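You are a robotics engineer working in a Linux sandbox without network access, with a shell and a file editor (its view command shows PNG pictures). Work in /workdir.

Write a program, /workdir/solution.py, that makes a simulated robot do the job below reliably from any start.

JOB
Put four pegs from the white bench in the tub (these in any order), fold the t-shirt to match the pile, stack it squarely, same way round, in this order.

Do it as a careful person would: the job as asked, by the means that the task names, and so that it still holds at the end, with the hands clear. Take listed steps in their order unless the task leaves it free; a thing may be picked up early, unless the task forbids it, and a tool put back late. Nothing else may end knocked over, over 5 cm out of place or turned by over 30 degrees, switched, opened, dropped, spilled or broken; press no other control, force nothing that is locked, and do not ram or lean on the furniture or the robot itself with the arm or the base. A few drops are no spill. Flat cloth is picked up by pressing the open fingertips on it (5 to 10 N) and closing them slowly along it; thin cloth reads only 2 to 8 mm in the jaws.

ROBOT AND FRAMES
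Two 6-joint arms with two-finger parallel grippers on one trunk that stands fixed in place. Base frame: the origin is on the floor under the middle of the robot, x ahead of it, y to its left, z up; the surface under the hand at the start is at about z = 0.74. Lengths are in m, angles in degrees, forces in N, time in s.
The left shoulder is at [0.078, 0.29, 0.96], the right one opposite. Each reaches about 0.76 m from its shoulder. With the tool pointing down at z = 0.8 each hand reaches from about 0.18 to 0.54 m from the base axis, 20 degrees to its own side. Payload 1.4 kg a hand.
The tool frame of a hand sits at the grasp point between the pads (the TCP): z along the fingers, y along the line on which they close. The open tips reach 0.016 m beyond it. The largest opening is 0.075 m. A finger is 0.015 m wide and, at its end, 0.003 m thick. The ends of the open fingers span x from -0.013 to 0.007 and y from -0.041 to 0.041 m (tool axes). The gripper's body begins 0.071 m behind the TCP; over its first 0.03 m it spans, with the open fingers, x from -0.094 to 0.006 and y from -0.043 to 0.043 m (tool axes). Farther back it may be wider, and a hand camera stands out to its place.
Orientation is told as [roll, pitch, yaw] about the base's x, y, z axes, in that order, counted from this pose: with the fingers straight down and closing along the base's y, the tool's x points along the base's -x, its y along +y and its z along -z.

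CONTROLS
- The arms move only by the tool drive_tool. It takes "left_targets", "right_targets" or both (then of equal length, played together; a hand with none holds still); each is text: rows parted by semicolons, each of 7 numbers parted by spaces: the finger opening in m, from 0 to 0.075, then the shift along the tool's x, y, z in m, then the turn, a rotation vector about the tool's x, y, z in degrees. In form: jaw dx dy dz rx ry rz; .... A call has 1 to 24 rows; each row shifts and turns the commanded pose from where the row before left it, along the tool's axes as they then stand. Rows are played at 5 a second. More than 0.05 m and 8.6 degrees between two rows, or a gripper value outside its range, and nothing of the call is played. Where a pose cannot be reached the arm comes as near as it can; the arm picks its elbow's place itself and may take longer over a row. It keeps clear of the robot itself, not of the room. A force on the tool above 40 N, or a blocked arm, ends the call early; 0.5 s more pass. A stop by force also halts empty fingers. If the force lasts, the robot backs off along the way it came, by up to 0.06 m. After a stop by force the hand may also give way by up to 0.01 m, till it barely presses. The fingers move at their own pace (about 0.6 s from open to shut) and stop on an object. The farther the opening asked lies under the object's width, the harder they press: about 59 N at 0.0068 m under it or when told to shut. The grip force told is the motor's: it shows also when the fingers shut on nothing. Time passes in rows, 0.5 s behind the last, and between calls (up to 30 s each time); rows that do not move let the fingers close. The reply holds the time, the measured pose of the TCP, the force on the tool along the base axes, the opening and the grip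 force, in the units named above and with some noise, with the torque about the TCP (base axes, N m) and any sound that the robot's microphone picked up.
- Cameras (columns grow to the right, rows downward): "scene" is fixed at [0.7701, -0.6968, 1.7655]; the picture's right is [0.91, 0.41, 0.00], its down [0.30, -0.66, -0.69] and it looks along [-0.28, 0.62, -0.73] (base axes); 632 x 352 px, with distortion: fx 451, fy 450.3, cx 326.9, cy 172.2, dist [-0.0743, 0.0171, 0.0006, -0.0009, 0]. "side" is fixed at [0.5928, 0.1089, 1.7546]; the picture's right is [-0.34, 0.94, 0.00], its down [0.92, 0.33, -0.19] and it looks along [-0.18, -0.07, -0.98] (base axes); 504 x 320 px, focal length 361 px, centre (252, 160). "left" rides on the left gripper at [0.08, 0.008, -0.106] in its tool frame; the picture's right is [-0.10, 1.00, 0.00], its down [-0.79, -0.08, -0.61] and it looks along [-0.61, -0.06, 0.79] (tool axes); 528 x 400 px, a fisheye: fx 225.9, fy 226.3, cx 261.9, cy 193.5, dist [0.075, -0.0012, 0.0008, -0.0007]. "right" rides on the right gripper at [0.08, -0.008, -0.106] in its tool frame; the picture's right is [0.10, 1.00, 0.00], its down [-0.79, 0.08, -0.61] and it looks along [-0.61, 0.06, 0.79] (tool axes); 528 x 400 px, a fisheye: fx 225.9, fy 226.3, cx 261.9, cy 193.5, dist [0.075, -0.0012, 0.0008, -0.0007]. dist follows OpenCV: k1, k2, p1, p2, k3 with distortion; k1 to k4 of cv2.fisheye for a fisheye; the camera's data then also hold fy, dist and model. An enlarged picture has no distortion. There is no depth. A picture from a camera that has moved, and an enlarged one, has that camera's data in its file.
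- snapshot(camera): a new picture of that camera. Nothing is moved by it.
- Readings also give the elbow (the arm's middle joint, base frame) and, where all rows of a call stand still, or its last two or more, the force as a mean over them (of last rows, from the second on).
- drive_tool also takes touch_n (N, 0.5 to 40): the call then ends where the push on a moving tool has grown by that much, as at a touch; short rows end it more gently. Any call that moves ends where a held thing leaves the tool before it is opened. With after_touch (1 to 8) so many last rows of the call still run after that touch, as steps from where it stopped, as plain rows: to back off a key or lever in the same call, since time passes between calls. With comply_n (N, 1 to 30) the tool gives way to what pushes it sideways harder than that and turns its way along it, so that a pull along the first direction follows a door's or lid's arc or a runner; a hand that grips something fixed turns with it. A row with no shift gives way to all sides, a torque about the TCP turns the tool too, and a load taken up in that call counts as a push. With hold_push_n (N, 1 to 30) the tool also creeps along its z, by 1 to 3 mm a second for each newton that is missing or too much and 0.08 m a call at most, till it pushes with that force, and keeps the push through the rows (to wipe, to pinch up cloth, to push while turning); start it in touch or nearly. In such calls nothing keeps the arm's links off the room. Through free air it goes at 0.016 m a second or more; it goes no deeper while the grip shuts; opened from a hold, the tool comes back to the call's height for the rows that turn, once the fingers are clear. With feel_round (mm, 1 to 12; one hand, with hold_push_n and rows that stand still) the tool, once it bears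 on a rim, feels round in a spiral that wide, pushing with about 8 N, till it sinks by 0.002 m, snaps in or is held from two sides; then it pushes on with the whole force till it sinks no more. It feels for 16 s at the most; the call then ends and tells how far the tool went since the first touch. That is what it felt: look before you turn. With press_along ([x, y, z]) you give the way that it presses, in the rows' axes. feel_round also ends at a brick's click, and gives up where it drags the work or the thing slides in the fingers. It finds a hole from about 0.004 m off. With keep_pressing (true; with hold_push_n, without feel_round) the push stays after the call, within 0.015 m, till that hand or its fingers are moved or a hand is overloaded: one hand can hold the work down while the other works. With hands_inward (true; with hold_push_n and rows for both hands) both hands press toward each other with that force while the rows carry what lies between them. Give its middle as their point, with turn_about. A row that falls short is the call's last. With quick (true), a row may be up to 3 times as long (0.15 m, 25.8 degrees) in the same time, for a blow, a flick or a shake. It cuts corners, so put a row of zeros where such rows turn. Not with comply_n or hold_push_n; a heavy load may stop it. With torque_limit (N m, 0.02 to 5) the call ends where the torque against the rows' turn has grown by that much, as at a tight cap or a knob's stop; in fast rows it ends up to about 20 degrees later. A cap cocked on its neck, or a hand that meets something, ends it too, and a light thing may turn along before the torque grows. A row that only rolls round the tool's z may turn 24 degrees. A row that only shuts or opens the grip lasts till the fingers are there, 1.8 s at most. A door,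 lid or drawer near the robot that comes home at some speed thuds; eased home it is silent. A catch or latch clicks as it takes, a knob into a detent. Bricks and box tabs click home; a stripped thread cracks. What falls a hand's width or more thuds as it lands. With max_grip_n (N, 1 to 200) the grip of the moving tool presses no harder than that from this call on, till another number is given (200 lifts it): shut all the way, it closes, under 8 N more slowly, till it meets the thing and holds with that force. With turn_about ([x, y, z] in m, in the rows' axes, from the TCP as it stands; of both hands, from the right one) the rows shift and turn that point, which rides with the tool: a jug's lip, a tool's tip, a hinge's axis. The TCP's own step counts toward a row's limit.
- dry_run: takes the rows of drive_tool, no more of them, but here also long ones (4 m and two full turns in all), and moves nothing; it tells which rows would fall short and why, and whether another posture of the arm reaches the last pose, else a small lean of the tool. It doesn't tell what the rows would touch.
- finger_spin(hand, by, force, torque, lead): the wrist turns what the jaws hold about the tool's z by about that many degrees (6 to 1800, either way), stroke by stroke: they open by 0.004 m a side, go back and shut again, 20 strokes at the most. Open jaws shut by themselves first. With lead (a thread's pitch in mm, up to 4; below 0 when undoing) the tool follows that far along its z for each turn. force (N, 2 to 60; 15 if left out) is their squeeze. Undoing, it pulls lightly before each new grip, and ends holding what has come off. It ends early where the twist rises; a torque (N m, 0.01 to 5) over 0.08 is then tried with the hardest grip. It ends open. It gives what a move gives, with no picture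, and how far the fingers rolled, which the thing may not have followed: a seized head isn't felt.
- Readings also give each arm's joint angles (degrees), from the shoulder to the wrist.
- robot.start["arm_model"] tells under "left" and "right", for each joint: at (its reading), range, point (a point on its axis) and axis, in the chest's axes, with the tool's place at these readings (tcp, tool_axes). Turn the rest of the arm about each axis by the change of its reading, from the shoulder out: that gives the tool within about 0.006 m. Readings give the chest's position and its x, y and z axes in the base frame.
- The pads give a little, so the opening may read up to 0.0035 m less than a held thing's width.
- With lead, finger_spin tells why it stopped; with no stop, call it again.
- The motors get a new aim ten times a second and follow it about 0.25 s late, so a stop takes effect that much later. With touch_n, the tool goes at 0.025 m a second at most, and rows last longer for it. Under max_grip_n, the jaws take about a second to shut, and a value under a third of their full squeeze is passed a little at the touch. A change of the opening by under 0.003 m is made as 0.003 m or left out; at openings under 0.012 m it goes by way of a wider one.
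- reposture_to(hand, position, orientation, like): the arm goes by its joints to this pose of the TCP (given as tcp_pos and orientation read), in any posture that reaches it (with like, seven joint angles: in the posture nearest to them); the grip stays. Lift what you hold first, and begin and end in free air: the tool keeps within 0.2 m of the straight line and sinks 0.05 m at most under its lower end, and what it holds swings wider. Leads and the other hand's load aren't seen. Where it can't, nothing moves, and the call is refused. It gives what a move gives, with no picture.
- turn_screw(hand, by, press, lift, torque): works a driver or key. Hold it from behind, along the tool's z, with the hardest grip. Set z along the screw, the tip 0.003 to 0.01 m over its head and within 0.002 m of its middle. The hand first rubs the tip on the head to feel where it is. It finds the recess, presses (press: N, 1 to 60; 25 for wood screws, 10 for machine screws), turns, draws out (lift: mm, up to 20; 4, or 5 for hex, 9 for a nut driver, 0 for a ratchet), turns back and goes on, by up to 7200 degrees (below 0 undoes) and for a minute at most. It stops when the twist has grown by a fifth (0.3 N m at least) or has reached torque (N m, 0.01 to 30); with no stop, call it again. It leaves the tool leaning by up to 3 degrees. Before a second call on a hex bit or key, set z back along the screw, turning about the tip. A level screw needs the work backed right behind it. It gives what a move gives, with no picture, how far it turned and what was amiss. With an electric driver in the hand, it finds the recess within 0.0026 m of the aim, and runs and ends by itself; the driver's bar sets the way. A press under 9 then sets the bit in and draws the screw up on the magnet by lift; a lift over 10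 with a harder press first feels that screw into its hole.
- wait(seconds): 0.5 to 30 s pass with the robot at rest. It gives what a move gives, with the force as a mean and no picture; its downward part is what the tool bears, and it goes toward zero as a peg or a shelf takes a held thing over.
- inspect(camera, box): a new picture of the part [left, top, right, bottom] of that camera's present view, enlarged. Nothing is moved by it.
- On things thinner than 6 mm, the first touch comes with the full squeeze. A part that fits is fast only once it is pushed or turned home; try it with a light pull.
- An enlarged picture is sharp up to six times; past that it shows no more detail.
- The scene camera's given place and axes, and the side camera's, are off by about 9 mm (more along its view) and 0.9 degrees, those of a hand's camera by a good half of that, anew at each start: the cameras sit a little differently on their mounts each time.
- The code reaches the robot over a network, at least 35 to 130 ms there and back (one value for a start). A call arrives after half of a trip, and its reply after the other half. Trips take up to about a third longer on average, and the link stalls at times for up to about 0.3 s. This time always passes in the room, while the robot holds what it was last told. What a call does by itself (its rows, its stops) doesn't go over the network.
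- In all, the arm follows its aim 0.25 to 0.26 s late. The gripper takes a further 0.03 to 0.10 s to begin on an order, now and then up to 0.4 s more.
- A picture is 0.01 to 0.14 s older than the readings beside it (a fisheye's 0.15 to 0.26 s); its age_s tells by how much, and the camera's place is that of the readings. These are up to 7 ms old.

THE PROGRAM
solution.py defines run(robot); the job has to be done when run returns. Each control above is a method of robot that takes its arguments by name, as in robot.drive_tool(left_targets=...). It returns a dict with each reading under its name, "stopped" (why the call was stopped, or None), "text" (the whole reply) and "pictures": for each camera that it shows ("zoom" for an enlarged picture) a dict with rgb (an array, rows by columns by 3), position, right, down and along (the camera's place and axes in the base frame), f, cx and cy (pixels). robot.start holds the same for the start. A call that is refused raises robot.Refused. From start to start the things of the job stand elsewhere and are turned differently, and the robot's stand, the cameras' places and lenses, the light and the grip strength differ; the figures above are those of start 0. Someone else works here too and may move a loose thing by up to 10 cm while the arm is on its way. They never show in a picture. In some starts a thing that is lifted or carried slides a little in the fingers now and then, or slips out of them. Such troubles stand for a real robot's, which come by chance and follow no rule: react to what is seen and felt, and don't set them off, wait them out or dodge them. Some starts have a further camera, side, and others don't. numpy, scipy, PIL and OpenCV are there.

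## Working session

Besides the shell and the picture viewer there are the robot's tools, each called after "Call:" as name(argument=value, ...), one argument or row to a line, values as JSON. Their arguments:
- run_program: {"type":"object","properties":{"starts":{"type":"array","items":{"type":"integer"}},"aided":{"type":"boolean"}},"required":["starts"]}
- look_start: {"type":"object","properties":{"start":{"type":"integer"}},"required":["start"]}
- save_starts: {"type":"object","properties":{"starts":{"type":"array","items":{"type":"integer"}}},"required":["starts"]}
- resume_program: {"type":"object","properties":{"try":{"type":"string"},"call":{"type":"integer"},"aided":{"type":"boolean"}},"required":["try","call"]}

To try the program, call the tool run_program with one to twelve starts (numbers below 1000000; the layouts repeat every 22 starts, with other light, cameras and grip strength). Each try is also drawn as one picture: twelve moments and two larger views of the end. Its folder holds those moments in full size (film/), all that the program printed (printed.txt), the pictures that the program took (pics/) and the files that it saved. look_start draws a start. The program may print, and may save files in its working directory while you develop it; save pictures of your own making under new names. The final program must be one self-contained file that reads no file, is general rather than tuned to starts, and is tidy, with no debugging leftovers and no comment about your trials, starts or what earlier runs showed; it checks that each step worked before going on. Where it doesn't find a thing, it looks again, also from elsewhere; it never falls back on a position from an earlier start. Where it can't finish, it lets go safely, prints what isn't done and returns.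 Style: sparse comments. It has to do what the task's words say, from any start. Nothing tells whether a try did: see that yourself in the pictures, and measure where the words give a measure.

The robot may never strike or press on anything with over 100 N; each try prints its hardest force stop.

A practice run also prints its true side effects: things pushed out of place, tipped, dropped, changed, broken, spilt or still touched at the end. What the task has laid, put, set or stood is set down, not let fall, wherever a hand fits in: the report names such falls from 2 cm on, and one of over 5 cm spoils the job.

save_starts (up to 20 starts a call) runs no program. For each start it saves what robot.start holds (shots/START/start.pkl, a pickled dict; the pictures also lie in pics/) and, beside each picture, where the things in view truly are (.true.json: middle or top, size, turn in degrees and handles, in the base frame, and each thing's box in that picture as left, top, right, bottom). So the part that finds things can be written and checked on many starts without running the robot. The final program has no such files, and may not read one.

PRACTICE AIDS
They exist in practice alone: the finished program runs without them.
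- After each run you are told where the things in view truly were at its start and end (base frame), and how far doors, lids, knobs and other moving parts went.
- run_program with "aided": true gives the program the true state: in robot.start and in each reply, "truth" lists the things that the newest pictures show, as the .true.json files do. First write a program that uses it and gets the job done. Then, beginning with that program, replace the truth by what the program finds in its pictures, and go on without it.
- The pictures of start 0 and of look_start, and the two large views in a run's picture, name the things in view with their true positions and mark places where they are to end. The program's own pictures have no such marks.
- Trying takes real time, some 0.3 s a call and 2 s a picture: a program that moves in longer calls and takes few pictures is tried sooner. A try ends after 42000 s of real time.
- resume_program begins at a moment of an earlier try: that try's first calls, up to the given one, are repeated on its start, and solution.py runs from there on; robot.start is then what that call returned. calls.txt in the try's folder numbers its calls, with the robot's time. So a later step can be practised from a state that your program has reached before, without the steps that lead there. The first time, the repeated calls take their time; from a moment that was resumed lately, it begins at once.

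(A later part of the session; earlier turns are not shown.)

```bash
cd /workdir; cat src/e_bench.py src/f_pegs.py
```

```text
# ---------------------------------------------------------------- what lies on the bench

PEG_HALF = np.array([0.039, 0.009])
TUB_HALF = np.array([0.065, 0.055])
TUB_RIM = BENCH + 0.05
PILE_HALF = np.array([0.118, 0.105])
PILE_TOP = BENCH + 0.041
PRINT_PLACE = -0.04


def distance_to(points, frame, half):
    return norm(np.maximum(abs(frame.local(points)) - half, 0))


class Bench:
    """Where the pegs, the tub, the pile and the shirt were seen last."""

    def __init__(self, body):
        self.body = body
        self.eyes = Eyes(body)
        self.grid = Grid((0.08, -0.86), (0.9, 0.68), 0.003)
        self.edge = Frame((0.16, 0), 0)
        self.sights, self.pegs = [], []
        self.tub = self.pile = self.shirt = None
        self.pile_fit, self.pile_covered = 0.0, False

    def survey(self):
        """Parks the arms and looks at the whole bench with every camera."""
        self.body.park()
        self.sights = self.eyes.overview()
        self.find_things()

    def get_bearings(self):
        """The first survey, with a round of closer looks that calibrates the cameras and the arms."""
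        self.survey()
        marks = at([thing.origin for thing in self.find_pegs() + [self.tub] if thing] or [(0.5, 0)], BENCH)
        closer = []
        for hand in HANDS:
            for joints in self.eyes.viewpoints(hand, marks, 6):
                Move(self.body).swing({hand: joints, OTHER[hand]: PARK}).pause(4).play()
                closer.append(self.eyes.look(hand))
        self.survey()
        self.eyes.calibrate(self.sights + closer)
        log("bias", [self.body.arm[h].bias for h in HANDS])  #DEV
        self.find_edge()
        self.pile = None
        self.find_things()
        if self.pile_fit < 0.75 or not self.tub or self.shirt is None:
            self.pile = None
            self.search()

    def look_closer(self, hand, xy, yaw=None, height=0.27):
        """A picture by one hand from above a place, or from as near to it as the arm gets."""
        arm = self.body.arm[hand]
        xy = arm.base + unit(xy - arm.base) * np.clip(0.6 * norm(xy - arm.base) + 0.11, 0.28, 0.55)
        plan = self.body.plan({hand: [Station(at(xy, BENCH + height), arm.bearing(xy) if yaw is None else yaw, SUPPLE)]})
        if not plan:
            raise Failure("the hand cannot get there to look")
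        Move(self.body).begin(plan, 0.02).pause(3).play()
        return self.eyes.look(hand)

    def look_down(self, hand, point):
        """A picture by one hand from as straight above a point as the arm allows."""
        Move(self.body).swing({hand: self.eyes.lookout(hand, point), OTHER[hand]: PARK}, {hand: 0.015}).pause(4).play()
        return self.eyes.look(hand)

    def search(self):
        """Looks over the bench from other places too."""
        self.body.park()
        self.sights = self.eyes.overview()
        for hand in HANDS:
            for x, y in ((0.3, 0.05), (0.6, 0.1), (0.55, 0.36), (0.32, 0.36)):
                with contextlib.suppress(Failure):
                    self.sights.append(self.look_closer(hand, np.array([x, y if hand == "left" else -1.5 * y])))
        self.find_things()

    def near(self, y):
        """The x at which the bench begins."""
        return (self.edge.axes[0] @ self.edge.origin - self.edge.axes[0, 1] * np.asarray(y)) / self.edge.axes[0, 0]

    def find_edge(self):
        floor, white = (footprint(self.sights, colour, self.grid, [BENCH]) > 0.5 for colour in ("floor", "white"))
        points = self.grid.xy[1:-4][floor[:-5] & ~floor[1:-4] & morph(white, cv2.MORPH_OPEN, 5)[5:]]
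        points = points[(points[:, 1] > -0.65) & (points[:, 1] < 0.4) & (points[:, 0] < 0.6)]
        best = 50
        for yaw in np.arange(-60, 60.1, 1):
            depth = np.sort(points @ way(yaw))
            support = np.searchsorted(depth, depth + 0.01) - np.arange(len(depth))
            if len(depth) and support.max() > best:
                best, self.edge = support.max(), Frame(way(yaw) * (depth[support.argmax()] + 0.007), yaw)
        log("edge", self.edge.origin, self.edge.yaw, best)  #DEV

    def find_things(self):
        grid, room = self.grid, self.body.room
        if not self.pile_covered:
            self.find_pile()
        self.shirt = self.find_shirt(self.sights)
        self.tub = self.tub and self.find_tub(Grid(self.tub.origin - 0.12, self.tub.origin + 0.12, 0.003)) or self.find_tub(grid)
        for name in ("tub", "pile", "shirt"):
            room.boxes.pop(name, None)
        if self.tub:
            room.boxes["tub"] = self.tub, TUB_HALF, BENCH, TUB_RIM
            room.wall = max(room.wall, self.tub.origin[1] + 0.075)
        if self.pile:
            room.boxes["pile"] = self.pile, PILE_HALF, BENCH, PILE_TOP + 0.02 * self.pile_covered
        log("seen", [(n, f.origin, round(f.yaw)) for n, f in [("tub", self.tub), ("pile", self.pile)] if f], self.pile_fit)  #DEV

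    def find_shirt(self, sights):
        cloth = morph(footprint(sights, "garment", self.grid, [BENCH + 0.009]) > 0.55, cv2.MORPH_OPEN, 1)
        loose = cloth & ~self.grid.within(self.pile, PILE_HALF + 0.025) if self.pile else cloth
        for blob in self.grid.blobs(loose, 0.008):
            hull = filled(blob, convex=True)
            printed = hull & (footprint(sights, "print", self.grid, [BENCH + 0.012]) > 0.5)
            if self.tub:
                printed &= ~self.grid.within(self.tub, TUB_HALF + 0.03)
            return filled(blob | hull & morph(morph(printed, cv2.MORPH_OPEN, 1), cv2.MORPH_DILATE, 19))
        return None

    def find_pegs(self):
        grid = self.grid
        red = morph(footprint(self.sights, "peg", grid, [BENCH + 0.009]) > 0.4, cv2.MORPH_CLOSE, 1)
        red &= self.edge.local(grid.xy)[..., 0] > -0.03
        if self.tub:
            red &= ~grid.within(self.tub, TUB_HALF - 0.004)
        self.pegs = [self.peg_in(blob) for blob in grid.blobs(red, 0.0005)]
        self.body.room.wall = max([self.body.room.wall] + [peg.origin[1] + 0.075 for peg in self.pegs])
        log("pegs", [(f.origin, round(f.yaw)) for f in self.pegs])  #DEV
        return self.pegs

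    def peg_in(self, blob):
        box, (length, width) = box_of(self.grid.xy[blob])
        if length < 0.1 and width < 0.033:
            return box
        return matches(self.grid.outline(blob), outline_of(corners_of(PEG_HALF)), 3)[0].frame

    def find_tub(self, grid):
        yellow = footprint(self.sights, "tub", grid, [TUB_RIM - 0.025, TUB_RIM]) > 0.55
        for blob in grid.blobs(morph(yellow & (self.edge.local(grid.xy)[..., 0] > -0.03), cv2.MORPH_CLOSE, 3), 0.005):
            box, size = box_of(grid.xy[blob])
            if abs(size - 2 * TUB_HALF).max() < 0.025 and blob.sum() == blob[1:-1, 1:-1].sum():
                return box
        return None

    def fit_pile(self, guess):
        """Moves the pattern of a folded shirt (cloth, print, bare bench around) to where the pictures suit it best."""
        grid = Grid(guess.origin - 0.25, guess.origin + 0.25, 0.005)
        cloth = 2 * footprint(self.sights, "cloth", grid, [PILE_TOP - 0.012], 0.5) - 1
        points = Grid((-0.15, -0.135), (0.151, 0.136), 0.015).xy.reshape(-1, 2)
        beyond, printed = (abs(points) - PILE_HALF).max(1), (abs(points - [PRINT_PLACE, 0]) < [0.058, 0.07]).all(1)
        pattern = np.where(printed, -0.5, np.clip(-beyond / 0.008, -1, 1))
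        nudges, frame = np.array(list(itertools.product((0, -1, 1), repeat=3))), guess
        for size in (0.02, 0.014, 0.01, 0.007, 0.004, 0.002):
            frames = [Frame(frame.origin + size * nudge[:2], frame.yaw + 400 * size * nudge[2]) for nudge in nudges]
            blurred = cv2.GaussianBlur(cloth, (0, 0), 1 + 100 * size)
            frame = frames[np.argmax(grid.sample(blurred, [f.world(points) for f in frames]) @ pattern)]
        return grid.sample(cloth, frame.world(points)) @ pattern / abs(pattern).sum(), frame

    def find_pile(self):
        """Follows the pile from where it was, or finds it by its print; its frame points from the fold to the collar."""
        fits = [self.fit_pile(self.pile)] if self.pile else []
        if all(fit < 0.7 for fit, _ in fits):
            prints = []
            for mark in (mark for sight in self.sights for mark in sight.marks(["print"])):
                if all(norm(mark.frame.origin - other.origin) > 0.05 for other in prints):
                    prints.append(mark.frame)
            guesses = [Frame(f.origin - PRINT_PLACE * way(f.yaw + side), f.yaw + side) for f in prints for side in (90, -90)]
            fits += [self.fit_pile(guess) for guess in guesses
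                     if not self.pile or abs(wrap(guess.yaw - self.pile.yaw)) < 60 and norm(guess.origin - self.pile.origin) < 0.16]
        self.pile_fit, frame = max(fits, key=lambda fit: fit[0], default=(0, None))
        if self.pile_fit > 0.5:
            self.pile = frame

    def is_free(self, points):
        """Whether fingertips can come down on the bench at all of these places."""
        gaps = [distance_to(points, thing, half) - 0.03 for thing, half in ((self.tub, TUB_HALF), (self.pile, PILE_HALF)) if thing]
        return np.min([self.edge.local(points)[:, 0], *gaps]) > 0

    def free_spot(self, wish, radius, pegs, weights=(1, 1)):
        """The clear place within the left arm's easy reach that is nearest to the wish."""
        spots = Grid((0.3, -0.05), (0.56, 0.381), 0.01).xy.reshape(-1, 2)
        gaps = [self.edge.local(spots)[:, 0]] + [distance_to(spots, peg, PEG_HALF) for peg in pegs]
        if self.shirt is not None:
            gaps.append(cKDTree(self.grid.xy[self.shirt][::7]).query(spots)[0])
        if "tub" in self.body.room.boxes:
            gaps.append(distance_to(spots, self.tub, TUB_HALF))
        return spots[np.argmin(norm((spots - wish) * weights) + 50 * np.maximum(radius - np.min(gaps, 0), 0))]

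    def tub_has_moved(self, hand):
        """Whether the hand's camera shows bare bench where the tub was seen."""
        grid = Grid(self.tub.origin - 0.1, self.tub.origin + 0.1, 0.004)
        white, clear, tub = self.eyes.look(hand).map(("white", "clear", "tub"), grid, TUB_RIM - 0.015)
        log("tub moved?", (white * clear * (1 - tub))[grid.within(self.tub, TUB_HALF - 0.008)].mean())  #DEV
        return (white * clear * (1 - tub))[grid.within(self.tub, TUB_HALF - 0.008)].mean() > 0.12
# ---------------------------------------------------------------- pegs and tub

TUB_SIDING = np.array([0.48, 0.38])


def cheapest(plans):
    return min(filter(None, plans), key=lambda plan: plan.cost, default=None)


def priced(plan, extra, limit=np.inf):
    return plan._replace(cost=plan.cost + extra) if plan and plan.cost < limit else None


class Pegs:
    """Puts pegs in the tub, and shifts the tub when it is too far off or in the way."""

    def __init__(self, bench):
        self.bench, self.body = bench, bench.body
        self.stored = self.turns = 0
        self.tub_home = self.tub_yaw = None
        self.doubted = False

    def mind_heap(self):
        if self.bench.shirt is not None:
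            box, size = box_of(self.bench.grid.xy[self.bench.shirt])
            self.body.room.boxes["shirt"] = box, np.maximum(size / 2 - 0.035, 0.01), BENCH, BENCH + 0.065

    def transfer(self, hand, peg, spot=None):
        """The best plan for picking a peg up and setting it down level, in the tub or else on a spot of the bench."""
        out, plans = self.body.arm[hand].bearing, []
        if spot is None:
            (place, height), grips, limit = self.next_berth(), [0], 4
        else:
            place, height = Frame(spot, peg.yaw + out(spot) - out(peg.origin)), BENCH + 0.006
            grips, limit = [0, -0.015, 0.015, -0.027, 0.027], 25
        for grip, flip in itertools.product(grips, (0, 180)):
            here, there = peg.world([grip, 0]), Frame(place.origin, place.yaw + flip).world([grip, 0])
            twist = wrap(place.yaw + flip - peg.yaw - out(there) + out(here))
            yaw = peg.yaw + out(there) - out(here) + twist
            path = [Station(at(here, BENCH + 0.1), peg.yaw), Station(at(here, BENCH + 0.03), peg.yaw, LOOSE, STIFF),
                    Station(at(here, BENCH + 0.004), peg.yaw, (0.14, 0.02, 0.17), RIGID),
                    Station(at(there, BENCH + 0.14), yaw, LOOSE, (0, 0.2, 0.2)),
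                    Station(at(there, BENCH + 0.07), yaw, LOOSE, RIGID), Station(at(there, height), yaw, SUPPLE, RIGID)]
            if abs(twist) < 125:
                plans.append(priced(self.body.plan({hand: path}, 0.045), 200 * abs(grip), limit))
        return cheapest(plans)

    def next_berth(self):
        """Three pegs go side by side on the tub's floor, and further ones across them."""
        tub = self.bench.tub
        if self.stored < 3:
            return Frame(tub.world([(-0.023, 0.023, 0)[self.stored], 0]), tub.yaw + 90), BENCH + 0.014
        return Frame(tub.origin, tub.yaw), BENCH + 0.028

    def relay(self):
        """A spot for a peg that cannot go into the tub at one go."""
        return self.bench.free_spot((0.45, 0.12), 0.085, self.bench.pegs)

    def store_one(self):
        bench, arms = self.bench, self.body.arm
        self.mind_heap()
        if norm(bench.tub.origin - arms["left"].base) > 0.545:
            return self.set_tub_aside()
        self.turns += 1
        peg = bench.pegs[self.turns % len(bench.pegs)]
        hands = sorted(HANDS, key=lambda h: abs(norm(peg.origin - arms[h].base) - 0.35))
        for spot, hand in itertools.product((None, self.relay()), hands):
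            if self.transfer(hand, peg, spot):
                return self.move_peg(hand, peg, spot)
        return self.draw_nearer(hands[0], peg)

    def move_peg(self, hand, peg, spot):
        body, plan = self.body, self.transfer(hand, peg, spot)
        Move(body).begin(plan, 0.045).pause(3).play(max_grip_n=200)
        seen = [m.frame for m in self.bench.eyes.look(hand).marks(["peg"])]
        seen = [f for f in seen if norm(f.origin - peg.origin) < 0.12 and norm(f.origin - self.bench.tub.origin) > 0.06
                and all(norm(f.origin - other.origin) > 0.02 for other in self.bench.pegs if other is not peg)]
        log("peg", hand, peg.origin, plan.cost, [f.origin - peg.origin for f in seen])  #DEV
        if seen:
            peg = min(seen, key=lambda f: norm(f.origin - peg.origin))
            spot = spot if self.transfer(hand, peg, spot) else self.relay()
            plan = self.transfer(hand, peg, spot)
            if not plan:
                return self.draw_nearer(hand, peg)
        Move(body).begin(plan).take(plan, 1, speed=0.17).take(plan, 2, speed=0.05).pause(2).grip([hand], 0, 4).play()
        log("gripped", body.tip(hand), body.width(hand), body.force(hand))  #DEV
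        if not 0.008 < body.width(hand) < 0.03:
            raise Failure("the fingers missed the peg")
        Move(body).take(plan, 0).begin(plan, station=3).pause(2).play()
        if spot is None and self.bench.tub_has_moved(hand):
            self.bench.survey()
            if not (self.bench.tub and self.transfer(hand, peg)):
                spot = peg.origin
            plan = self.transfer(hand, peg, spot) or plan
            Move(body).begin(plan, station=3).play()
        Move(body).take(plan, 4, speed=0.2).take(plan, 5, speed=0.06).play()
        log("lowered", body.tip(hand), body.width(hand), body.force(hand))  #DEV
        if body.width(hand) < 0.006:
            raise Failure("the peg slipped out")
        Move(body).grip([hand], body.width(hand) + 0.012).pause(2).take(plan, 4, speed=0.12).take(plan, 3).play()
        self.stored += spot is None

    def draw_nearer(self, hand, peg):
        """Hooks the shut fingertips behind a peg that is too far off to grip, and draws it in."""
        out = self.body.arm[hand].bearing(peg.origin)
        along, across = peg.axes * np.sign(peg.axes @ way(out))[:, None]
        pull = -unit(across + 1.5 * way(out))
        for back, beyond in ((0.004, 0.028), (0.014, 0.024), (0.024, 0.022), (0.03, 0.016)):
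            spot = peg.origin - back * along + beyond * across
            steps = ((0, 0.07), (0, 0.03), (0, 0.001), (0.085, 0.001), (0.075, 0.08))
            plan = cheapest(priced(self.body.plan({hand: [Station(at(spot + far * pull, BENCH + up), out + spin, SUPPLE, STIFF)
                                                          for far, up in steps]}, 0.004), 0, 45) for spin in (-25, 0, 25))
            if plan:
                log("hook", peg.origin, back, plan.cost, plan.poses[hand][2][1][2])  #DEV
                return Move(self.body).begin(plan, 0.004).take(plan, 1, speed=0.12).take(plan, 2, speed=0.04).pause(1) \
                    .take(plan, 3, speed=0.05).pause(1).take(plan, 4).play()
        raise Failure("a peg is out of reach")

    def tub_in_the_way(self):
        return self.bench.tub.world(corners_of(TUB_HALF - 0.008))[:, 1].min() < 0.315

    def set_tub_aside(self):
        self.body.room.boxes.pop("tub", None)
        spot = self.bench.free_spot(TUB_SIDING, 0.12 if self.bench.pegs else 0.085, self.bench.pegs, (1, 3))
        halfway = self.bench.free_spot((0.5, 0.2), 0.12, self.bench.pegs)
        self.move_tub([Frame(spot, yaw) for yaw in (0, 180)], [Frame(spot, yaw) for yaw in (90, 270)],
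                      [Frame(halfway, yaw) for yaw in range(0, 360, 90)])

    def tub_is_home(self):
        tub, home = self.bench.tub, self.tub_home
        return not home or tub and norm(tub.origin - home.origin) < 0.034 and abs(wrap(tub.yaw - home.yaw, 90)) < 20

    def return_tub(self):
        home = self.tub_home
        inward = unit(self.body.arm["left"].base - home.origin)
        self.move_tub([home], [Frame(home.origin + 0.015 * inward, home.yaw + spin) for spin in (0, -10, 10)],
                      [Frame(home.origin + 0.15 * inward, home.yaw)])

    def tub_routes(self, tub, goals):
        """Plans, each with its goal, for carrying the tub by one of its walls."""
        lift = 0.03 if self.bench.pegs else 0.013
        for goal, side, along in itertools.product(goals, range(4), (0, -0.022, 0.022)):
            wall = Frame((0, 0), 90 * side).world([TUB_HALF[side % 2] - 0.003, along])
            spin, yaw = wrap(goal.yaw - tub.yaw), tub.yaw + 90 * side + 90
            path = []
            for share, up in ((0, 0.09), (0, 0.036), (0, 0), (0, lift), (0.5, lift), (1, lift), (1, -0.002), (1, 0.08)):
                frame = Frame(tub.origin + share * (goal.origin - tub.origin), tub.yaw + share * spin)
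                path.append(Station(at(frame.world(wall), TUB_RIM - 0.021 + up), yaw + share * spin,
                                    LOOSE if up else (0.4, 0.04, 0.6), RIGID if 1 < len(path) < 7 else STIFF))
            plan = abs(spin) < 100 and priced(self.body.plan({"left": path}, 0.04), 150 * abs(along) + abs(spin) / 30, 40)
            if plan:
                yield plan, goal

    def move_tub(self, *choices):
        """Carries the tub to a goal of the first choice that the arm can serve."""
        body, tub, hand = self.body, self.bench.tub, "left"
        if self.tub_home:
            tub = Frame(tub.origin, self.tub_yaw + wrap(tub.yaw - self.tub_yaw, 90))
        body.room.boxes.pop("tub", None)
        routes = next(filter(None, (list(self.tub_routes(tub, goals)) for goals in choices)), None)
        body.room.boxes["tub"] = tub, TUB_HALF, BENCH, TUB_RIM
        if not routes:
            raise Failure("the tub cannot be reached")
        plan, goal = min(routes, key=lambda route: route[0].cost)
        log("tub plan", plan.cost, goal.origin, goal.yaw, plan.poses[hand][2][1][:, 2])  #DEV
        Move(body).begin(plan, 0.04).pause(2).play()
        self.doubted = not self.doubted and self.bench.tub_has_moved(hand)
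        if self.doubted:
            raise Failure("the tub has moved")
        Move(body).take(plan, 1, speed=0.15).take(plan, 2, speed=0.05).pause(1).grip([hand], 0, 4).pause(2).play(max_grip_n=30)
        log("tub gripped", body.tip(hand), body.width(hand), body.force(hand))  #DEV
        if body.width(hand) < 0.001:
            raise Failure("the fingers missed the tub's wall")
        self.tub_home, self.tub_yaw = self.tub_home or tub, tub.yaw + wrap(goal.yaw - tub.yaw) / 2
        Move(body).take(plan, 3, speed=0.06).take(plan, 4, 5, speed=0.13).pause(1).take(plan, 6, speed=0.04).pause(1).play()
        self.tub_yaw = goal.yaw
        Move(body).grip([hand], 0.025).pause(2).take(plan, 7, speed=0.12).play(max_grip_n=200)
```

```bash
cd /workdir; cat src/g_shape.py src/h_hold.py
```

```text
# ---------------------------------------------------------------- the shirt's shape

# Means and spreads: the bends at hem corner, armpit, sleeve tip and neck, two bows and four distances.
SIDE_TRAITS = np.array([[80, -65, 80, 38, 0.005, 0.015, 0.46, 0.12, 0.237, 0.237],
                        [10, 22, 8, 16, 0.009, 0.008, 0.04, 0.02, 0.013, 0.014]])
INSET = 0.024

Pinch = namedtuple("Pinch", "point outward")
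Box = namedtuple("Box", "frame half excess fill")
# Which way round the outline it runs, the hem from its corner on, and the shoulder from the neck to the sleeve's tip.
Side = namedtuple("Side", "sense hem shoulder")


def bow(line):
    """How far a line strays from straight."""
    return abs(Frame(line[0], heading(line[-1] - line[0])).local(line)[:, 1]).max()


def point_on(line, distance):
    return np.array([np.interp(distance, 0.01 * np.arange(len(line)), column) for column in line.T])


class Shape:
    """The cloth as seen from above."""

    def __init__(self, grid, mask):
        self.cells, self.area = grid.xy[mask], mask.sum() * grid.step ** 2
        self.outline = grid.outline(mask)
        self.points = self.outline.points
        bend = ndimage.gaussian_filter1d(self.bend(3), 0.7, mode="wrap")
        self.corners = np.flatnonzero((bend == ndimage.maximum_filter1d(bend, 7, mode="wrap")) & (bend > 24))

    def bend(self, reach):
        """How sharply the outline turns at each point, over so many centimetres either way."""
        points = self.points
        return wrap(heading(np.roll(points, -reach, 0) - points) - heading(points - np.roll(points, reach, 0)))

    def pinch(self, corner, inset):
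        outward = heading(corner - self.cells[norm(self.cells - corner) < 0.06].mean(0))
        return Pinch(corner - inset * way(outward), outward)

    def edge_on(self, frame):
        """Where the cloth ends, straight ahead of a frame."""
        along, across = frame.local(self.cells).T
        return frame.world([along[abs(across) < 0.006].max(initial=0), 0])

    def corner_near(self, place):
        corners = self.points[self.corners]
        return corners[np.argmin(norm(corners - place))]

    def edges(self):
        """Pairs of corners, each with how promising it is: far apart, sharp, and with the cloth to one side."""
        bend = self.bend(5)
        for i, j in itertools.combinations(self.corners, 2):
            pair = self.points[[i, j]]
            split = (Frame(pair[0], heading(pair[1] - pair[0])).local(self.cells[::9])[:, 1] > 0).mean()
            crossing = min(split, 1 - split) * np.clip((self.area - 0.04) / 0.03, 0, 1)
            yield min(norm(pair[0] - pair[1]), 0.38) + np.minimum(bend[[i, j]], 95).sum() / 500 - 0.6 * crossing, pair

    def sides(self):
        """Wherever the outline runs from a hem corner by a side seam, a sleeve and a shoulder to the neck."""
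        bends, count = np.array([self.bend(3), self.bend(6)]), len(self.points)
        for corner, sense in itertools.product(self.corners if count > 110 else (), (-1, 1)):
            order = (corner + sense * np.arange(count)) % count
            run, (sharp, wide) = self.points[order], bends[:, order]
            armpit = 17 + wide[17:32].argmin()
            tip = armpit + 6 + wide[armpit + 6:armpit + 19].argmax()
            steps = tip + np.arange(19, 28)
            neck = steps[np.argmax(sharp[steps] - sharp[steps + 4] / 2 - 4 * abs(steps - tip - 24))]
            traits = [*wide[[0, armpit, tip]], sharp[neck], bow(run[1:armpit - 3]), bow(run[tip:neck]),
                      *norm(run[[0, armpit, tip, armpit]] - run[[neck, tip, neck, neck]])]
            if norm((traits - SIDE_TRAITS[0]) / SIDE_TRAITS[1]) < 3.7:
                yield Side(sense, np.roll(run[::-1], 1, 0)[:15], run[neck:tip - 1:-1])

    def hems(self):
        """Straight edges as long as the hem, with straight sides leaving square from both ends."""
        bend, count = self.bend(9), len(self.points)
        for i, j in itertools.permutations(self.corners, 2):
            run = self.points[(i + np.arange(-11, (j - i) % count + 12)) % count]
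            flaws = [(norm(run[11] - run[-12]) - 0.345) / 0.04, bow(run[11:-11]) / 0.025, *(bend[[i, j]] - 87) / 22,
                     bow(run[:11]) / 0.015, bow(run[-11:]) / 0.015]
            if np.abs(flaws).max() < 1:
                yield self.points[[i, j]]

    def sleeves(self):
        """Wherever a cuff and a shoulder meet in a sleeve's tip: how flawed it is, that tip and the shoulders' far end."""
        bend, count = self.bend(5), len(self.points)
        for tip, sense in itertools.product(self.corners if count > 95 else (), (-1, 1)):
            order = (tip + sense * np.arange(count)) % count
            run, bends = self.points[order], bend[order]
            cuff = bends[-14:-7].argmax() - 14
            flaws = [(bends[0] - 84) / 20, (norm(run[cuff] - run[0]) - 0.098) / 0.028, bow(run[1:15]) / 0.011,
                     min(bends[cuff] - 55, 0) / 40, max(bends[cuff - 10:cuff].min() + 40, 0) / 32]
            others = [k for k in range(32, min(62, count // 2)) if order[k] in self.corners]
            if np.abs(flaws).max() < 1 and others:
                yield norm(flaws), run[[0, max(others, key=lambda k: norm(run[k] - run[0]) - 0.004 * k)]]

    def shoulders_away(self):
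        """Whether the cloth is as long as the shirt, and as broad at its far end as the shoulders."""
        x, y = self.cells.T
        return self.area > 0.105 and np.ptp(x) > 0.35 and np.ptp(y[abs(x.max() - 0.06 - x) < 0.006]) > 0.205


def squared(shape, yaw):
    """The rectangle that the cloth's four sides mostly keep to, headed about this way."""
    best = None
    for trial in yaw + np.arange(-40, 40.1, 1):
        local = Frame((0, 0), trial).local(shape.points)
        sides = np.round((heading(shape.outline.normals) - trial) / 90).astype(int) % 4
        depth = (local * way(90 * sides)).sum(1)
        lines = np.array([np.median(np.r_[depth[sides == k], (local @ way(90 * k)).max()]) for k in range(4)])
        misfit = np.minimum(abs(depth - lines[sides]), 0.02).mean()
        if best is None or misfit < best[0]:
            best = misfit, Frame(Frame((0, 0), trial).world((lines[:2] - lines[2:]) / 2), trial), (lines[:2] + lines[2:]) / 2
    _, frame, half = best
    inside = (abs(frame.local(shape.cells)) < half).all(1).mean()
    return Box(frame, half, (abs(frame.local(shape.points)) - half).max(), shape.area * inside / (4 * half.prod()))
# ---------------------------------------------------------------- holding cloth

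ARM_LENGTH = 0.732
PINCH_JAW = 0.042
PINCH_DEPTH = 0.002
PINCH_PRESS = 5.0
ONE_LAYER = 0.001
TWO_LAYERS = 0.002


class Miss(Failure):
    """A step failed before it had changed anything."""


def swivel(places):
    """How far the line between two hands is turned from straight across."""
    return wrap(heading(places[0] - places[1]) - 90) if len(places) > 1 else 0.0


def abreast(xy, z, span, turned=0.0):
    """Places for the two hands on either side of a point."""
    return at(np.asarray(xy) + np.outer([0.5, -0.5], span * way(90 + turned)), np.asarray(z, float))


def outstretched(body, y, z):
    """The farthest places ahead at which the two hands can hold cloth."""
    bases, (offset, height) = np.array([body.arm[h].base for h in HANDS]), body.arm["left"].shoulder
    radius = offset + np.sqrt(ARM_LENGTH ** 2 - (z - height) ** 2)
    return at(np.c_[bases[:, 0] + np.sqrt(radius ** 2 - (y - bases[:, 1]) ** 2), y], z)


def arc(first, last, height, count=6):
    """A course over a bow of this height."""
    angles = np.linspace(0, np.pi, count + 1)[1:]
    return [first + (last - first) * (1 - np.cos(a)) / 2 + np.outer(height, UP) * np.sin(a) for a in angles]


def leaving(course, wipe=0.0):
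    """Adds the way off the cloth; a level stroke first wipes the pinched edge flat."""
    step = at(wipe, 0.004) if np.any(wipe) else UP * 0.05
    return [*course, course[-1] + step, course[-1] + step + UP * 0.08]


class Hold:
    """A pinch on the cloth by one hand or both. Each step of a course has a place for each hand's fingertips."""

    def __init__(self, body, pinches, course, hands=HANDS, turns=0.0, firm=LEVEL, guide=LOOSE, floor=BENCH, jaw=PINCH_JAW):
        points, outward = (np.array(column, float) for column in zip(*pinches))
        self.body, self.hands, self.jaw, self.twist, self.plan = body, hands, jaw, outward - 90 - swivel(points), None
        ahead = [(places, turned, guide, SUPPLE) for places, turned in zip(course, np.broadcast_to(turns, len(course)))]
        for first, flips in ((-1, (0, 180)), (0, (0,))):
            closing = way(self.twist + 90 + swivel(points))
            spots = points + closing * jaw / 2 * np.clip(1.5 * (closing * way(outward)).sum(1, keepdims=True), -1, 1)
            steps = [(at(spots, floor + 0.11), 0, LOOSE, SUPPLE), (at(spots, floor + 0.026), 0, LOOSE, STIFF),
                     (at(spots, floor - PINCH_DEPTH), 0, firm, RIGID), (at(points, floor - PINCH_DEPTH), 0, LOOSE, RIGID)]
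            plan = self.through(steps + ahead[first:], jaw, flips)
            if not plan:
                return
            self.twist = np.array([yaw_of(plan.poses[h][2]) for h in hands]) - swivel(points)
        self.approach, self.plan = (Plan(plan.cost, {h: plan.poses[h][part] for h in hands}) for part in np.s_[:4, 4:])

    def through(self, steps, jaw, flips=(0,)):
        return self.body.plan({h: [Station(places[i], self.twist[i] + swivel(places) + turned, firm, tie)
                                   for places, turned, firm, tie in steps] for i, h in enumerate(self.hands)}, jaw, flips)

    def onward(self, course):
        """A plan for a further course, from where the hands are."""
        present = np.array([yaw_of(self.body.row[h]) for h in self.hands]) - swivel(self.tips())
        self.twist = present + np.clip(wrap(self.twist - present), -25, 25)
        plan = self.through([(places, 0, LOOSE, SUPPLE) for places in course], 0.03)
        if not plan:
            raise Failure("the hands cannot carry the cloth there")
        return plan

    def tips(self):
        return np.array([self.body.tip(h) for h in self.hands])

    def gripping(self, least=ONE_LAYER):
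        return (np.array([self.body.width(h) for h in self.hands]) > least).all()

    def pinch(self, least=ONE_LAYER):
        """Presses the inner finger on the cloth, and sweeps the edge up against it with the outer one."""
        body, plan = self.body, self.approach
        move = Move(body).begin(plan, self.jaw).take(plan, 1, speed=0.25).take(plan, 2, speed=0.07)
        done = move.pause(1).press(self.hands, V.get("press", PINCH_PRESS) + body.urge, 2).take(plan, 3, speed=0.028, jaw=0).attempt()
        log("pinched", self.tips().tolist(), [body.width(h) for h in self.hands], [body.force(h)[2] for h in self.hands])  #DEV
        held("pinch")  #DEV
        if not self.gripping():
            body.urge = min(body.urge + 1.5, 4.5)
        if not (done and self.gripping(least)):
            raise Miss("the fingers did not get hold of the cloth")

    def lift(self):
        return Move(self.body).press(self.hands, 0)

    def release(self, move, plan):
        """Ends a movement by opening the fingers and leaving by the last two stations of its plan."""
        move.pause(1).grip(self.hands, 0.028, 2).pause(1).take(plan, -2, speed=0.14).take(plan, -1, speed=0.3).park().play()


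def easiest(holds):
    holds = [hold for hold in holds if hold.plan]
    log("easiest", [hold.plan.cost for hold in holds])  #DEV
    if not holds:
        raise Failure("the hands cannot reach the cloth there")
    return min(holds, key=lambda hold: hold.plan.cost)
```

```bash
cd /workdir; cat src/i_shirt.py src/j_stack.py
```

```text
# ---------------------------------------------------------------- spreading and folding

HANG = np.array([0.47, 1.23])
WIDEST = 0.54
WIPE = 0.03
HEM_SWIVEL = -8.0
# Where a side fold is held: so far along the hem from its corner, and along the shoulder from the neck.
CREASE_GRIPS = np.array([0.047, 0.074])
# With one side folded in: how far the other hem corner, neck point and sleeve tip lie from the crease, and the leeway.
FROM_CREASE = np.array([[0.268, 0.158, 0.36], [0.026, 0.023, 0.032]])
FOLDED_WIDTH = 0.208


class Shirt:
    """Takes the shirt from loose, through one side and both sides folded in, to a packet."""

    def __init__(self, bench):
        self.bench, self.body = bench, bench.body
        self.stage, self.heaped, self.held = "loose", True, None
        self.grips, self.prints = CREASE_GRIPS, [0]
        self.misses = self.creases = 0
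        self.dice = np.random.default_rng(0)

    def work(self):
        """One step, chosen by how the shirt lies after the last one."""
        shape, stage = Shape(self.bench.grid, self.bench.shirt), self.stage
        self.stage, self.heaped = "loose", bool(shape.area < 0.045)
        self.prints.append(self.print_area())
        try:
            if stage == "one side" and (found := self.one_side_in(shape)):
                self.fold_far_side(shape, *found)
            elif stage == "strip" and (found := self.strip(shape)):
                self.fold_in_half(shape, found)
            else:
                self.spread(shape)
            self.misses = 0
        except Miss:
            self.misses = (self.misses + 1) % 5
            self.stage = stage if self.misses < 3 else "loose"
            self.prints.pop()
            raise

    def lane(self, creased):
        """The y on which the shirt is laid out, between the pile and the tub."""
        return np.clip(self.bench.pile.world(corners_of(PILE_HALF))[:, 1].max() + 0.3, V.get("lane", -0.04) * creased, 0.05)

    def print_area(self):
        grid = Grid((0.2, -0.4), (0.85, 0.4), 0.005)
        white, ochre = (footprint(self.bench.sights, colour, grid, [BENCH + 0.008]) for colour in ("white", "ochre"))
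        inner = self.bench.grid.sample(morph(self.bench.shirt, cv2.MORPH_ERODE, 5), grid.xy) > 0.5
        return ((white + ochre > 0.5) & inner).sum() * grid.step ** 2

    def just_held(self, pair):
        return self.held is not None and norm(pair[:, None] - self.held).min(1).max() < 0.075

    def inset(self):
        """How far inside the edge the cloth is pinched; deeper after each miss, and on a heap."""
        return INSET + 0.008 * min(self.misses + self.heaped, 2)

    def choices(self, shape):
        """Kinds of hold with the pinches for the left and the right hand, the most telling first."""
        inset, patient = self.inset(), self.misses < 3
        for side in shape.sides():
            if side.sense < 0 and not self.just_held(side.hem[:1]) and self.creases < 8 and patient:
                pair = [point_on(line, grip) for line, grip in zip(side[1:], self.grips)]
                yield "crease", [Pinch(a - inset * unit(a - b), heading(a - b)) for a, b in (pair, pair[::-1])]
        pairs = [("hem", pair) for pair in shape.hems() if not self.just_held(pair) and patient]
        if not pairs and self.held is not None and 0.26 < norm(self.held[0] - self.held[1]) < 0.38 and shape.shoulders_away():
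            corner = shape.corner_near(self.held[1])
            for inward, reach in ((0, 0.675), (0.02, 0.665), (0.04, 0.655), (0.06, 0.635)):
                hem = min(shape.points, key=lambda point: norm(point - corner - [0, inward]))
                shoulder = min(shape.points[norm(shape.points - self.body.arm["right"].base) < reach],
                               key=lambda point: norm(Frame(corner, HEM_SWIVEL).local(point) - [0.44, 0.07]))
                yield "side", [shape.pinch(hem, inset), shape.pinch(shoulder, inset)]
        pairs += [("sleeves", pair) for _, pair in sorted(shape.sleeves(), key=lambda sleeve: sleeve[0])
                  if not self.just_held(pair) and patient and not self.heaped]
        doubt = 0.03 * (1 + self.misses)
        edges = sorted(shape.edges(), key=lambda edge: 0.25 * self.just_held(edge[1]) - self.dice.normal(edge[0], doubt))
        for kind, pair in pairs + [("any", pair) for _, pair in edges[:12]]:
            for order in sorted((1, -1), key=lambda order: abs(swivel(pair[::order]))):
                yield kind, [shape.pinch(corner, inset) for corner in pair[::order]]

    def spread(self, shape):
        """Takes the shirt at two places, lets it hang from them and lays it out.

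        Held on the line of a side fold, that side hangs down double and lands folded over the shirt."""
        for kind, pinches in self.choices(shape):
            points, outward = (np.array(column) for column in zip(*pinches))
            if abs(swivel(points)) > 125 or not self.bench.is_free(np.vstack([points, points + INSET * way(outward)])):
                continue
            span = min(norm(points[0] - points[1]) + 0.004, WIDEST)
            place = np.array([HANG[0], self.lane(kind == "crease")])
            height, taut = (1.17, max(span, 0.415)) if kind == "crease" else (HANG[1], span)
            course = [at(points, BENCH + 0.1), abreast((points.mean(0) + place) / 2, 1.02, span, swivel(points) / 2),
                      abreast(place, height, taut)]
            hold = Hold(self.body, pinches, course, jaw=PINCH_JAW + self.inset() - INSET)
            log("choice", kind, points.tolist(), hold.plan and hold.plan.cost)  #DEV
            if hold.plan:
                draw(points, kind, self.bench)  #DEV
                hold.pinch([TWO_LAYERS if kind == "crease" and self.misses < 2 else ONE_LAYER, ONE_LAYER])
                self.held, self.creases = None, (self.creases + 1) * (kind == "crease")
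                hold.lift().take(hold.plan, 0, speed=0.25).take(hold.plan, 1, 2, speed=0.4).play()
                span = self.stretch(hold, place, height, taut)
                held("hang")  #DEV
                self.stage = "one side" if kind == "crease" else "loose"
                return self.lay_out(hold, span, place[1], kind == "crease")
        return self.fetch(shape)

    def fetch(self, shape):
        """Brings a shirt that both hands cannot reach at once to the middle of the bench."""
        for hand in sorted(HANDS, key=lambda h: norm(shape.cells.mean(0) - self.body.arm[h].base)):
            goal = np.array([0.45, -0.1 * SIGN[hand]])
            for point in sorted(shape.points[::5], key=lambda point: norm(point - goal) + self.dice.normal(0, 0.02)):
                pinch = shape.pinch(point, self.inset())
                course = leaving([at([pinch.point], BENCH + 0.2), at([goal], BENCH + 0.15), at([goal], BENCH + 0.03)])
                if self.bench.is_free([point]) and (hold := Hold(self.body, [pinch], course, [hand], jaw=0.06)).plan:
                    draw([pinch.point, goal], "fetch", self.bench)  #DEV
                    hold.pinch()
                    self.held = None
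                    return hold.release(hold.lift().take(hold.plan, 0, -3, speed=0.3), hold.plan)
        raise Failure("the shirt is out of reach")

    def stretch(self, hold, place, height, span):
        """Parts the hands until they lag behind, which shows that the cloth is taut; tells that span."""
        while True:
            reached = norm(np.subtract(*hold.tips()))
            log("stretch", span, reached)  #DEV
            if span - reached > 0.016 or span >= WIDEST or not hold.gripping():
                return reached - V.get("ease", 0.3) * max(span - reached, 0)
            span += np.interp(span - reached, [0.004, 0.012], [0.06, 0.03])
            Move(self.body).take(hold.onward([abreast(place, height, span)]), 0).play()

    def lay_out(self, hold, span, lane, creased):
        """Lets the shirt hang still at arm's length, and lays it down while drawing back."""
        height, slope, turned = 1.15, (0.25, 0.18), 0
        if span < 0.42 and not creased:
            height, slope, turned = (1.22, (0.11, 0.035), HEM_SWIVEL) if span < 0.36 else (1.26, (0.09, 0.04), 0)
        farthest = outstretched(self.body, abreast([0, lane], 0, span, turned)[:, 1], height)
        frame = Frame((0, lane), turned)
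        frame = Frame((frame.local(farthest)[:, 0].min() / frame.axes[0, 0], lane), turned)
        end = max(self.bench.near(lane + np.array([-0.23, 0.23])).max() + 0.04, V.get("near", 0.325) if creased else 0.305) - span / 2 * frame.axes[0, 1]
        end = (end - frame.origin[0]) / frame.axes[0, 0]
        course = [abreast(frame.world([x, 0]), z, span, turned)
                  for x, z in ((0, height), (-slope[0], height - slope[1]), (end + 0.06, BENCH + 0.07), (end, BENCH + 0.02))]
        plan = hold.onward(leaving(course, V.get("wipe", WIPE) * creased * unit(course[-1] - course[-1][::-1])[:, :2]))
        self.held = course[-1][:, :2]
        move = Move(self.body).take(plan, 0, speed=0.45).pause(V.get("pause", 3))
        hold.release(move.take(plan, 1, 2, speed=V.get("speed", 0.4)).take(plan, 3, speed=0.2), plan)

    def one_side_in(self, shape):
        """A frame along the crease, and the open side, if the shirt lies face down with the other side neatly in."""
        side = next((side for side in shape.sides() if side.sense < 0), None)
        if not side:
            return None
        marks = np.array([side.hem[0], side.shoulder[0], side.shoulder[-1]])
        frame = Frame(marks[0], heading(marks[0] - marks[1]) + 13)
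        edge = frame.local(shape.points)
        edge = edge[(edge[:, 1] > 0.18) & (abs(edge[:, 0] + 0.215) < 0.17)]
        if len(edge) < 20 or abs(frame.yaw - 90) > 30:
            return None
        slope, offset = np.polyfit(*edge.T, 1)
        frame = Frame(frame.world([0, offset]), frame.yaw + heading([1, slope]))
        (along, across), marks = frame.local(shape.cells).T, frame.local(marks)
        off, band = -marks[:, 1] - FROM_CREASE[0], along[abs(across + 0.045) < 0.02]
        self.grips = np.clip(self.grips + np.clip(off[:2], -0.015, 0.015) * [0.3, -0.4], CREASE_GRIPS - 0.01, CREASE_GRIPS + 0.01)
        square = abs([band.max(), band.min()] - marks[:2, 0]).max() < 0.027 and np.ptp(band) > 0.435
        face_down = self.prints[-1] < min(0.0006, self.prints[-2] / 2)
        log("one side", off, [band.max(), band.min()] - marks[:2, 0], np.ptp(band), self.prints[-2:])  #DEV
        return (frame, side) if face_down and square and (abs(off) < FROM_CREASE[1]).all() else None

    def fold_far_side(self, shape, frame, side):
        pinches = [shape.pinch(shape.corner_near(place), self.inset()) for place in (side.hem[0], side.shoulder[-1])]
        grips = frame.local([pinch.point for pinch in pinches])
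        crease = np.maximum(-FOLDED_WIDTH, frame.local([side.hem[0], side.shoulder[0]])[:, 1] + [0.052, -0.06])
        ends = np.c_[grips[:, 0], 2 * crease - grips[:, 1] - V.get("allow", [0.01, 0.04])]
        first, last = at(frame.world(grips), BENCH + 0.005), at(frame.world(ends), BENCH + np.array([0.022, 0.028]))
        draw(frame.world([[0, 0], [-.46, 0], [-.46, crease[1]], [0, crease[0]]]))  #DEV
        self.fold("strip", pinches, arc(first, last, 0.35 * norm(last - first)), jaw=PINCH_JAW + self.inset() - INSET)

    def fold(self, stage, pinches, course, **manner):
        draw([pinch.point for pinch in pinches], "fold", self.bench)  #DEV
        course = np.array(leaving(course, V.get("wipe", WIPE) * unit((course[-1] - course[0])[:, :2])))
        hold = easiest(Hold(self.body, pinches[::order], course[:, ::order], **manner)
                       for order in (1, -1) if abs(swivel(course[0, ::order])) < 125)
        hold.pinch()
        self.stage = stage
        hold.release(hold.lift().take(hold.plan, 0, -3, speed=0.24), hold.plan)

    def strip(self, shape):
        box = squared(shape, 90)
        log("strip", box.frame.origin, box.frame.yaw, box.half, box.excess, box.fill)  #DEV
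        return box if (abs(box.half - [0.222, PILE_HALF[1]]) < [0.03, 0.028]).all() and box.excess < 0.04 else None

    def fold_in_half(self, shape, strip):
        """Lays the shoulders over onto the hem."""
        frame, inset = strip.frame, self.inset() + V.get("deeper", 0.008)
        along, across = frame.local(shape.cells).T
        sides = np.percentile(across[abs(along + strip.half[0] - 0.05) < 0.015], [99, 1]) + [-0.02, 0.02]
        points = np.array([shape.edge_on(Frame(frame.world([0, side]), frame.yaw + 180)) for side in sides]) + inset * frame.axes[0]
        ends = np.c_[V.get("half", 0.005) - frame.local(points)[:, 0], 1.06 * sides - 0.06 * sides.mean()]
        draw(frame.world(corners_of(strip.half)))  #DEV
        self.fold("packet", [Pinch(point, frame.yaw + 180 + splay) for point, splay in zip(points, V.get("splay", 25) * np.array([-1, 1]))],
                  arc(at(points, BENCH + 0.005), at(frame.world(ends), BENCH + 0.032), [0.125, 0.125]),
                  firm=SQUARE, jaw=PINCH_JAW + inset - INSET)

    def packet(self):
        """The folded shirt's rectangle, if it is as neat and as large as those of the pile."""
        box = squared(Shape(self.bench.grid, self.bench.shirt), 90)
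        log("packet", box.frame.origin, box.frame.yaw, box.half, box.excess, box.fill)  #DEV
        return box if abs(box.half - PILE_HALF).max() < 0.02 and box.excess < 0.025 else None
# ---------------------------------------------------------------- stacking

TOWING = (0.1, 0.008, 0.008)
TOW_INSET = 0.035
PACKET_HEIGHT = 0.022


def drawbar(grip):
    """How far behind the gripped spot the point lies about which a dragged packet turns."""
    return norm(grip) + PILE_HALF @ PILE_HALF / 3 / norm(grip)


def trailed(packet, grip, place):
    """Where a packet gets to when the gripped spot is drawn a short way to a place."""
    yaw = heading(place - packet.world(grip - drawbar(grip) * unit(grip))) - heading(grip)
    return Frame(Frame(place, yaw).world(-grip), yaw)


def towpath(packet, pile, grip, handles):
    """Places for the gripped spot, and how far the packet has turned at each; it follows like a trailer."""
    headings = way(np.array([packet.yaw, pile.yaw]) + heading(grip) + [0, V.get("over", 0)])
    first, last = np.array([packet.world(grip), pile.world(grip + V.get("shift", 0))]) - drawbar(grip) * headings
    lead, trail = norm(last - first) * np.array(handles)[:, None] * headings
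    knots, share = [first, first + lead, last - trail, last], np.linspace(0, 1, 200)[:, None]
    axle = sum(weight * share ** k * (1 - share) ** (3 - k) * knots[k] for k, weight in enumerate((1, 3, 3, 1)))
    ahead = unit(np.gradient(axle, axis=0, edge_order=2))
    track = axle + drawbar(grip) * ahead
    done = np.r_[0, np.cumsum(norm(np.diff(track, axis=0)))]
    marks = np.searchsorted(done, np.linspace(0, done[-1] - 1e-6, 15))
    return track[marks], wrap(heading(ahead[marks]) - heading(ahead[0]))


def misalignment(packet, pile):
    """How far the packet's edges are from the pile's, where they are farthest."""
    return abs(pile.local(packet.world(corners_of(PILE_HALF))) - corners_of(PILE_HALF)).max()


class Stack:
    """Tows the packet by a corner of its fold up onto the pile; it never hangs, so it stays folded."""

    def __init__(self, bench):
        self.bench, self.body = bench, bench.body
        self.packet = self.emblem = self.corners = None
        self.misses, self.done = 0, False

    def from_above(self, xy, z):
        """The cloth round a place and the prints on it, as the right hand sees them from straight above."""
        sight, grid = self.bench.look_down("right", at(xy, z)), Grid(xy - 0.3, xy + 0.3, 0.002)
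        self.bench.sights.append(sight)  #DEV
        blobs = grid.blobs(morph(footprint([sight], "garment", grid, [z - 0.01]) > 0.5, cv2.MORPH_OPEN, 2), 0.015)
        if not blobs:
            raise Failure("there is no cloth where it was seen before")
        cloth = min(blobs, key=lambda blob: norm(grid.xy[blob].mean(0) - xy))
        prints = [Frame(sight.ground(sight.project(at(mark.frame.origin, MARK_HEIGHT["print"])), z), mark.frame.yaw)
                  for mark in sight.marks(["print"])]
        return Shape(grid, filled(cloth, convex=True)), prints

    def size_up(self, guess):
        """Measures the pile, and the packet with the places of its print and of the corners of its fold."""
        bench = self.bench
        shape, prints = self.from_above(bench.pile.origin, PILE_TOP)
        box = squared(shape, bench.pile.yaw)
        log("pile", bench.pile.origin, bench.pile.yaw, box.frame.origin, box.frame.yaw, box.half, [(box.frame.local(p.origin), wrap(p.yaw - box.frame.yaw - 90, 180)) for p in prints])  #DEV
        bench.pile = box.frame
        shape, prints = self.from_above(guess.origin, BENCH + PACKET_HEIGHT)
        box = squared(shape, guess.yaw)
        mark = min(prints, key=lambda mark: norm(mark.origin - box.frame.origin))
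        self.packet, self.emblem = box.frame, Frame(box.frame.local(mark.origin), mark.yaw - box.frame.yaw)
        self.corners = [box.frame.local(shape.corner_near(corner)) for corner in box.frame.world(corners_of(box.half)[[2, 1]])]
        log("packet", box.frame.origin, box.frame.yaw, box.half, self.emblem.origin, wrap(self.emblem.yaw - 90, 180), self.corners)  #DEV

    def locate(self):
        """Finds the packet by its print, near where it should be, and judges how it lies."""
        pile = self.bench.pile
        floor = np.interp(norm(self.packet.origin - pile.origin), [0.1, 0.22], [PILE_TOP, BENCH])
        shape, prints = self.from_above(pile.origin if floor == PILE_TOP else self.packet.origin, floor + PACKET_HEIGHT)
        mark = max(prints, key=lambda mark: norm(mark.origin - pile.world([PRINT_PLACE, 0])))
        yaw = self.packet.yaw + wrap(mark.yaw - self.emblem.yaw - self.packet.yaw, 180)
        self.packet = Frame(Frame(mark.origin, yaw).world(-self.emblem.origin), yaw)
        local = pile.local(shape.points)
        log("lies", pile.local(self.packet.origin), wrap(yaw - pile.yaw), misalignment(self.packet, pile), local.min(0), local.max(0))  #DEV
        draw(self.packet.world(corners_of(PILE_HALF)), "lies", self.bench)  #DEV

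    def grip(self, corner):
        return corner - (V.get("inset", TOW_INSET) + 0.006 * min(self.misses, 2)) * unit(np.sign(corner))

    def tows(self):
        """Ways to bring the packet onto the pile, the most gently curved first."""
        for handles in ((0.25, 0.2), (0.15, 0.15), (0.1, 0.1), (0.05, 0.06)):
            grip = self.grip(self.corners[0])
            yield grip, *towpath(self.packet, self.bench.pile, grip, handles)

    def tugs(self):
        """Short pulls at either corner that square the packet up, the better one first."""
        options, shifts = [], Grid((-0.05, -0.05), (0.051, 0.051), 0.003).xy.reshape(-1, 2)
        for grip in map(self.grip, self.corners):
            places = self.packet.world(grip + shifts[shifts @ unit(grip) > -0.006])
            ends = [trailed(self.packet, grip, place) for place in places]
            flaws = [misalignment(end, self.bench.pile) for end in ends]
            best = np.argmin(flaws)
            options.append((flaws[best], grip, np.array([self.packet.world(grip), places[best]]), [0, wrap(ends[best].yaw - self.packet.yaw)]))
        log("tugs", [(o[0], self.packet.local(o[2][1]) - o[1]) for o in options])  #DEV
        return [option[1:] for option in sorted(options, key=lambda option: option[0])]

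    def pull(self):
        pile = self.bench.pile
        for grip, track, turns in self.tugs() if misalignment(self.packet, pile) < 0.07 else self.tows():
            pinch = Pinch(track[0], self.packet.yaw + heading(np.sign(grip)))
            gaps = distance_to(track, pile, PILE_HALF)
            heights = np.r_[np.interp(gaps[:-1], [0.05, 0.12], [PILE_TOP + V.get("up", 0.025), BENCH + 0.018]), PILE_TOP + 0.015]
            course = leaving(at(track, heights)[:, None], V.get("swipe", 0.015) * way(pinch.outward + turns[-1]))
            hold = Hold(self.body, [pinch], course, ["right"], np.r_[turns, turns[-1], turns[-1]], LEVEL, TOWING,
                        BENCH if gaps[0] > 0.005 else PILE_TOP + V.get("floor", 0.003), PINCH_JAW + TOW_INSET - INSET)
            log("tow", hold.plan and hold.plan.cost, grip, pile.local(track).tolist(), turns)  #DEV
            if hold.plan:
                draw(self.packet.world(corners_of(PILE_HALF))); draw(np.array(course)[:, 0], "tow", self.bench)  #DEV
                self.misses += 1
                hold.pinch(TWO_LAYERS)
                self.misses, self.bench.pile_covered, self.packet = 0, True, pile
                return hold.release(hold.lift().take(hold.plan, 0, -3, speed=V.get("tow", 0.18) if len(track) > 2 else 0.06), hold.plan)
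        raise Failure("the right hand cannot draw the shirt onto the pile")
```

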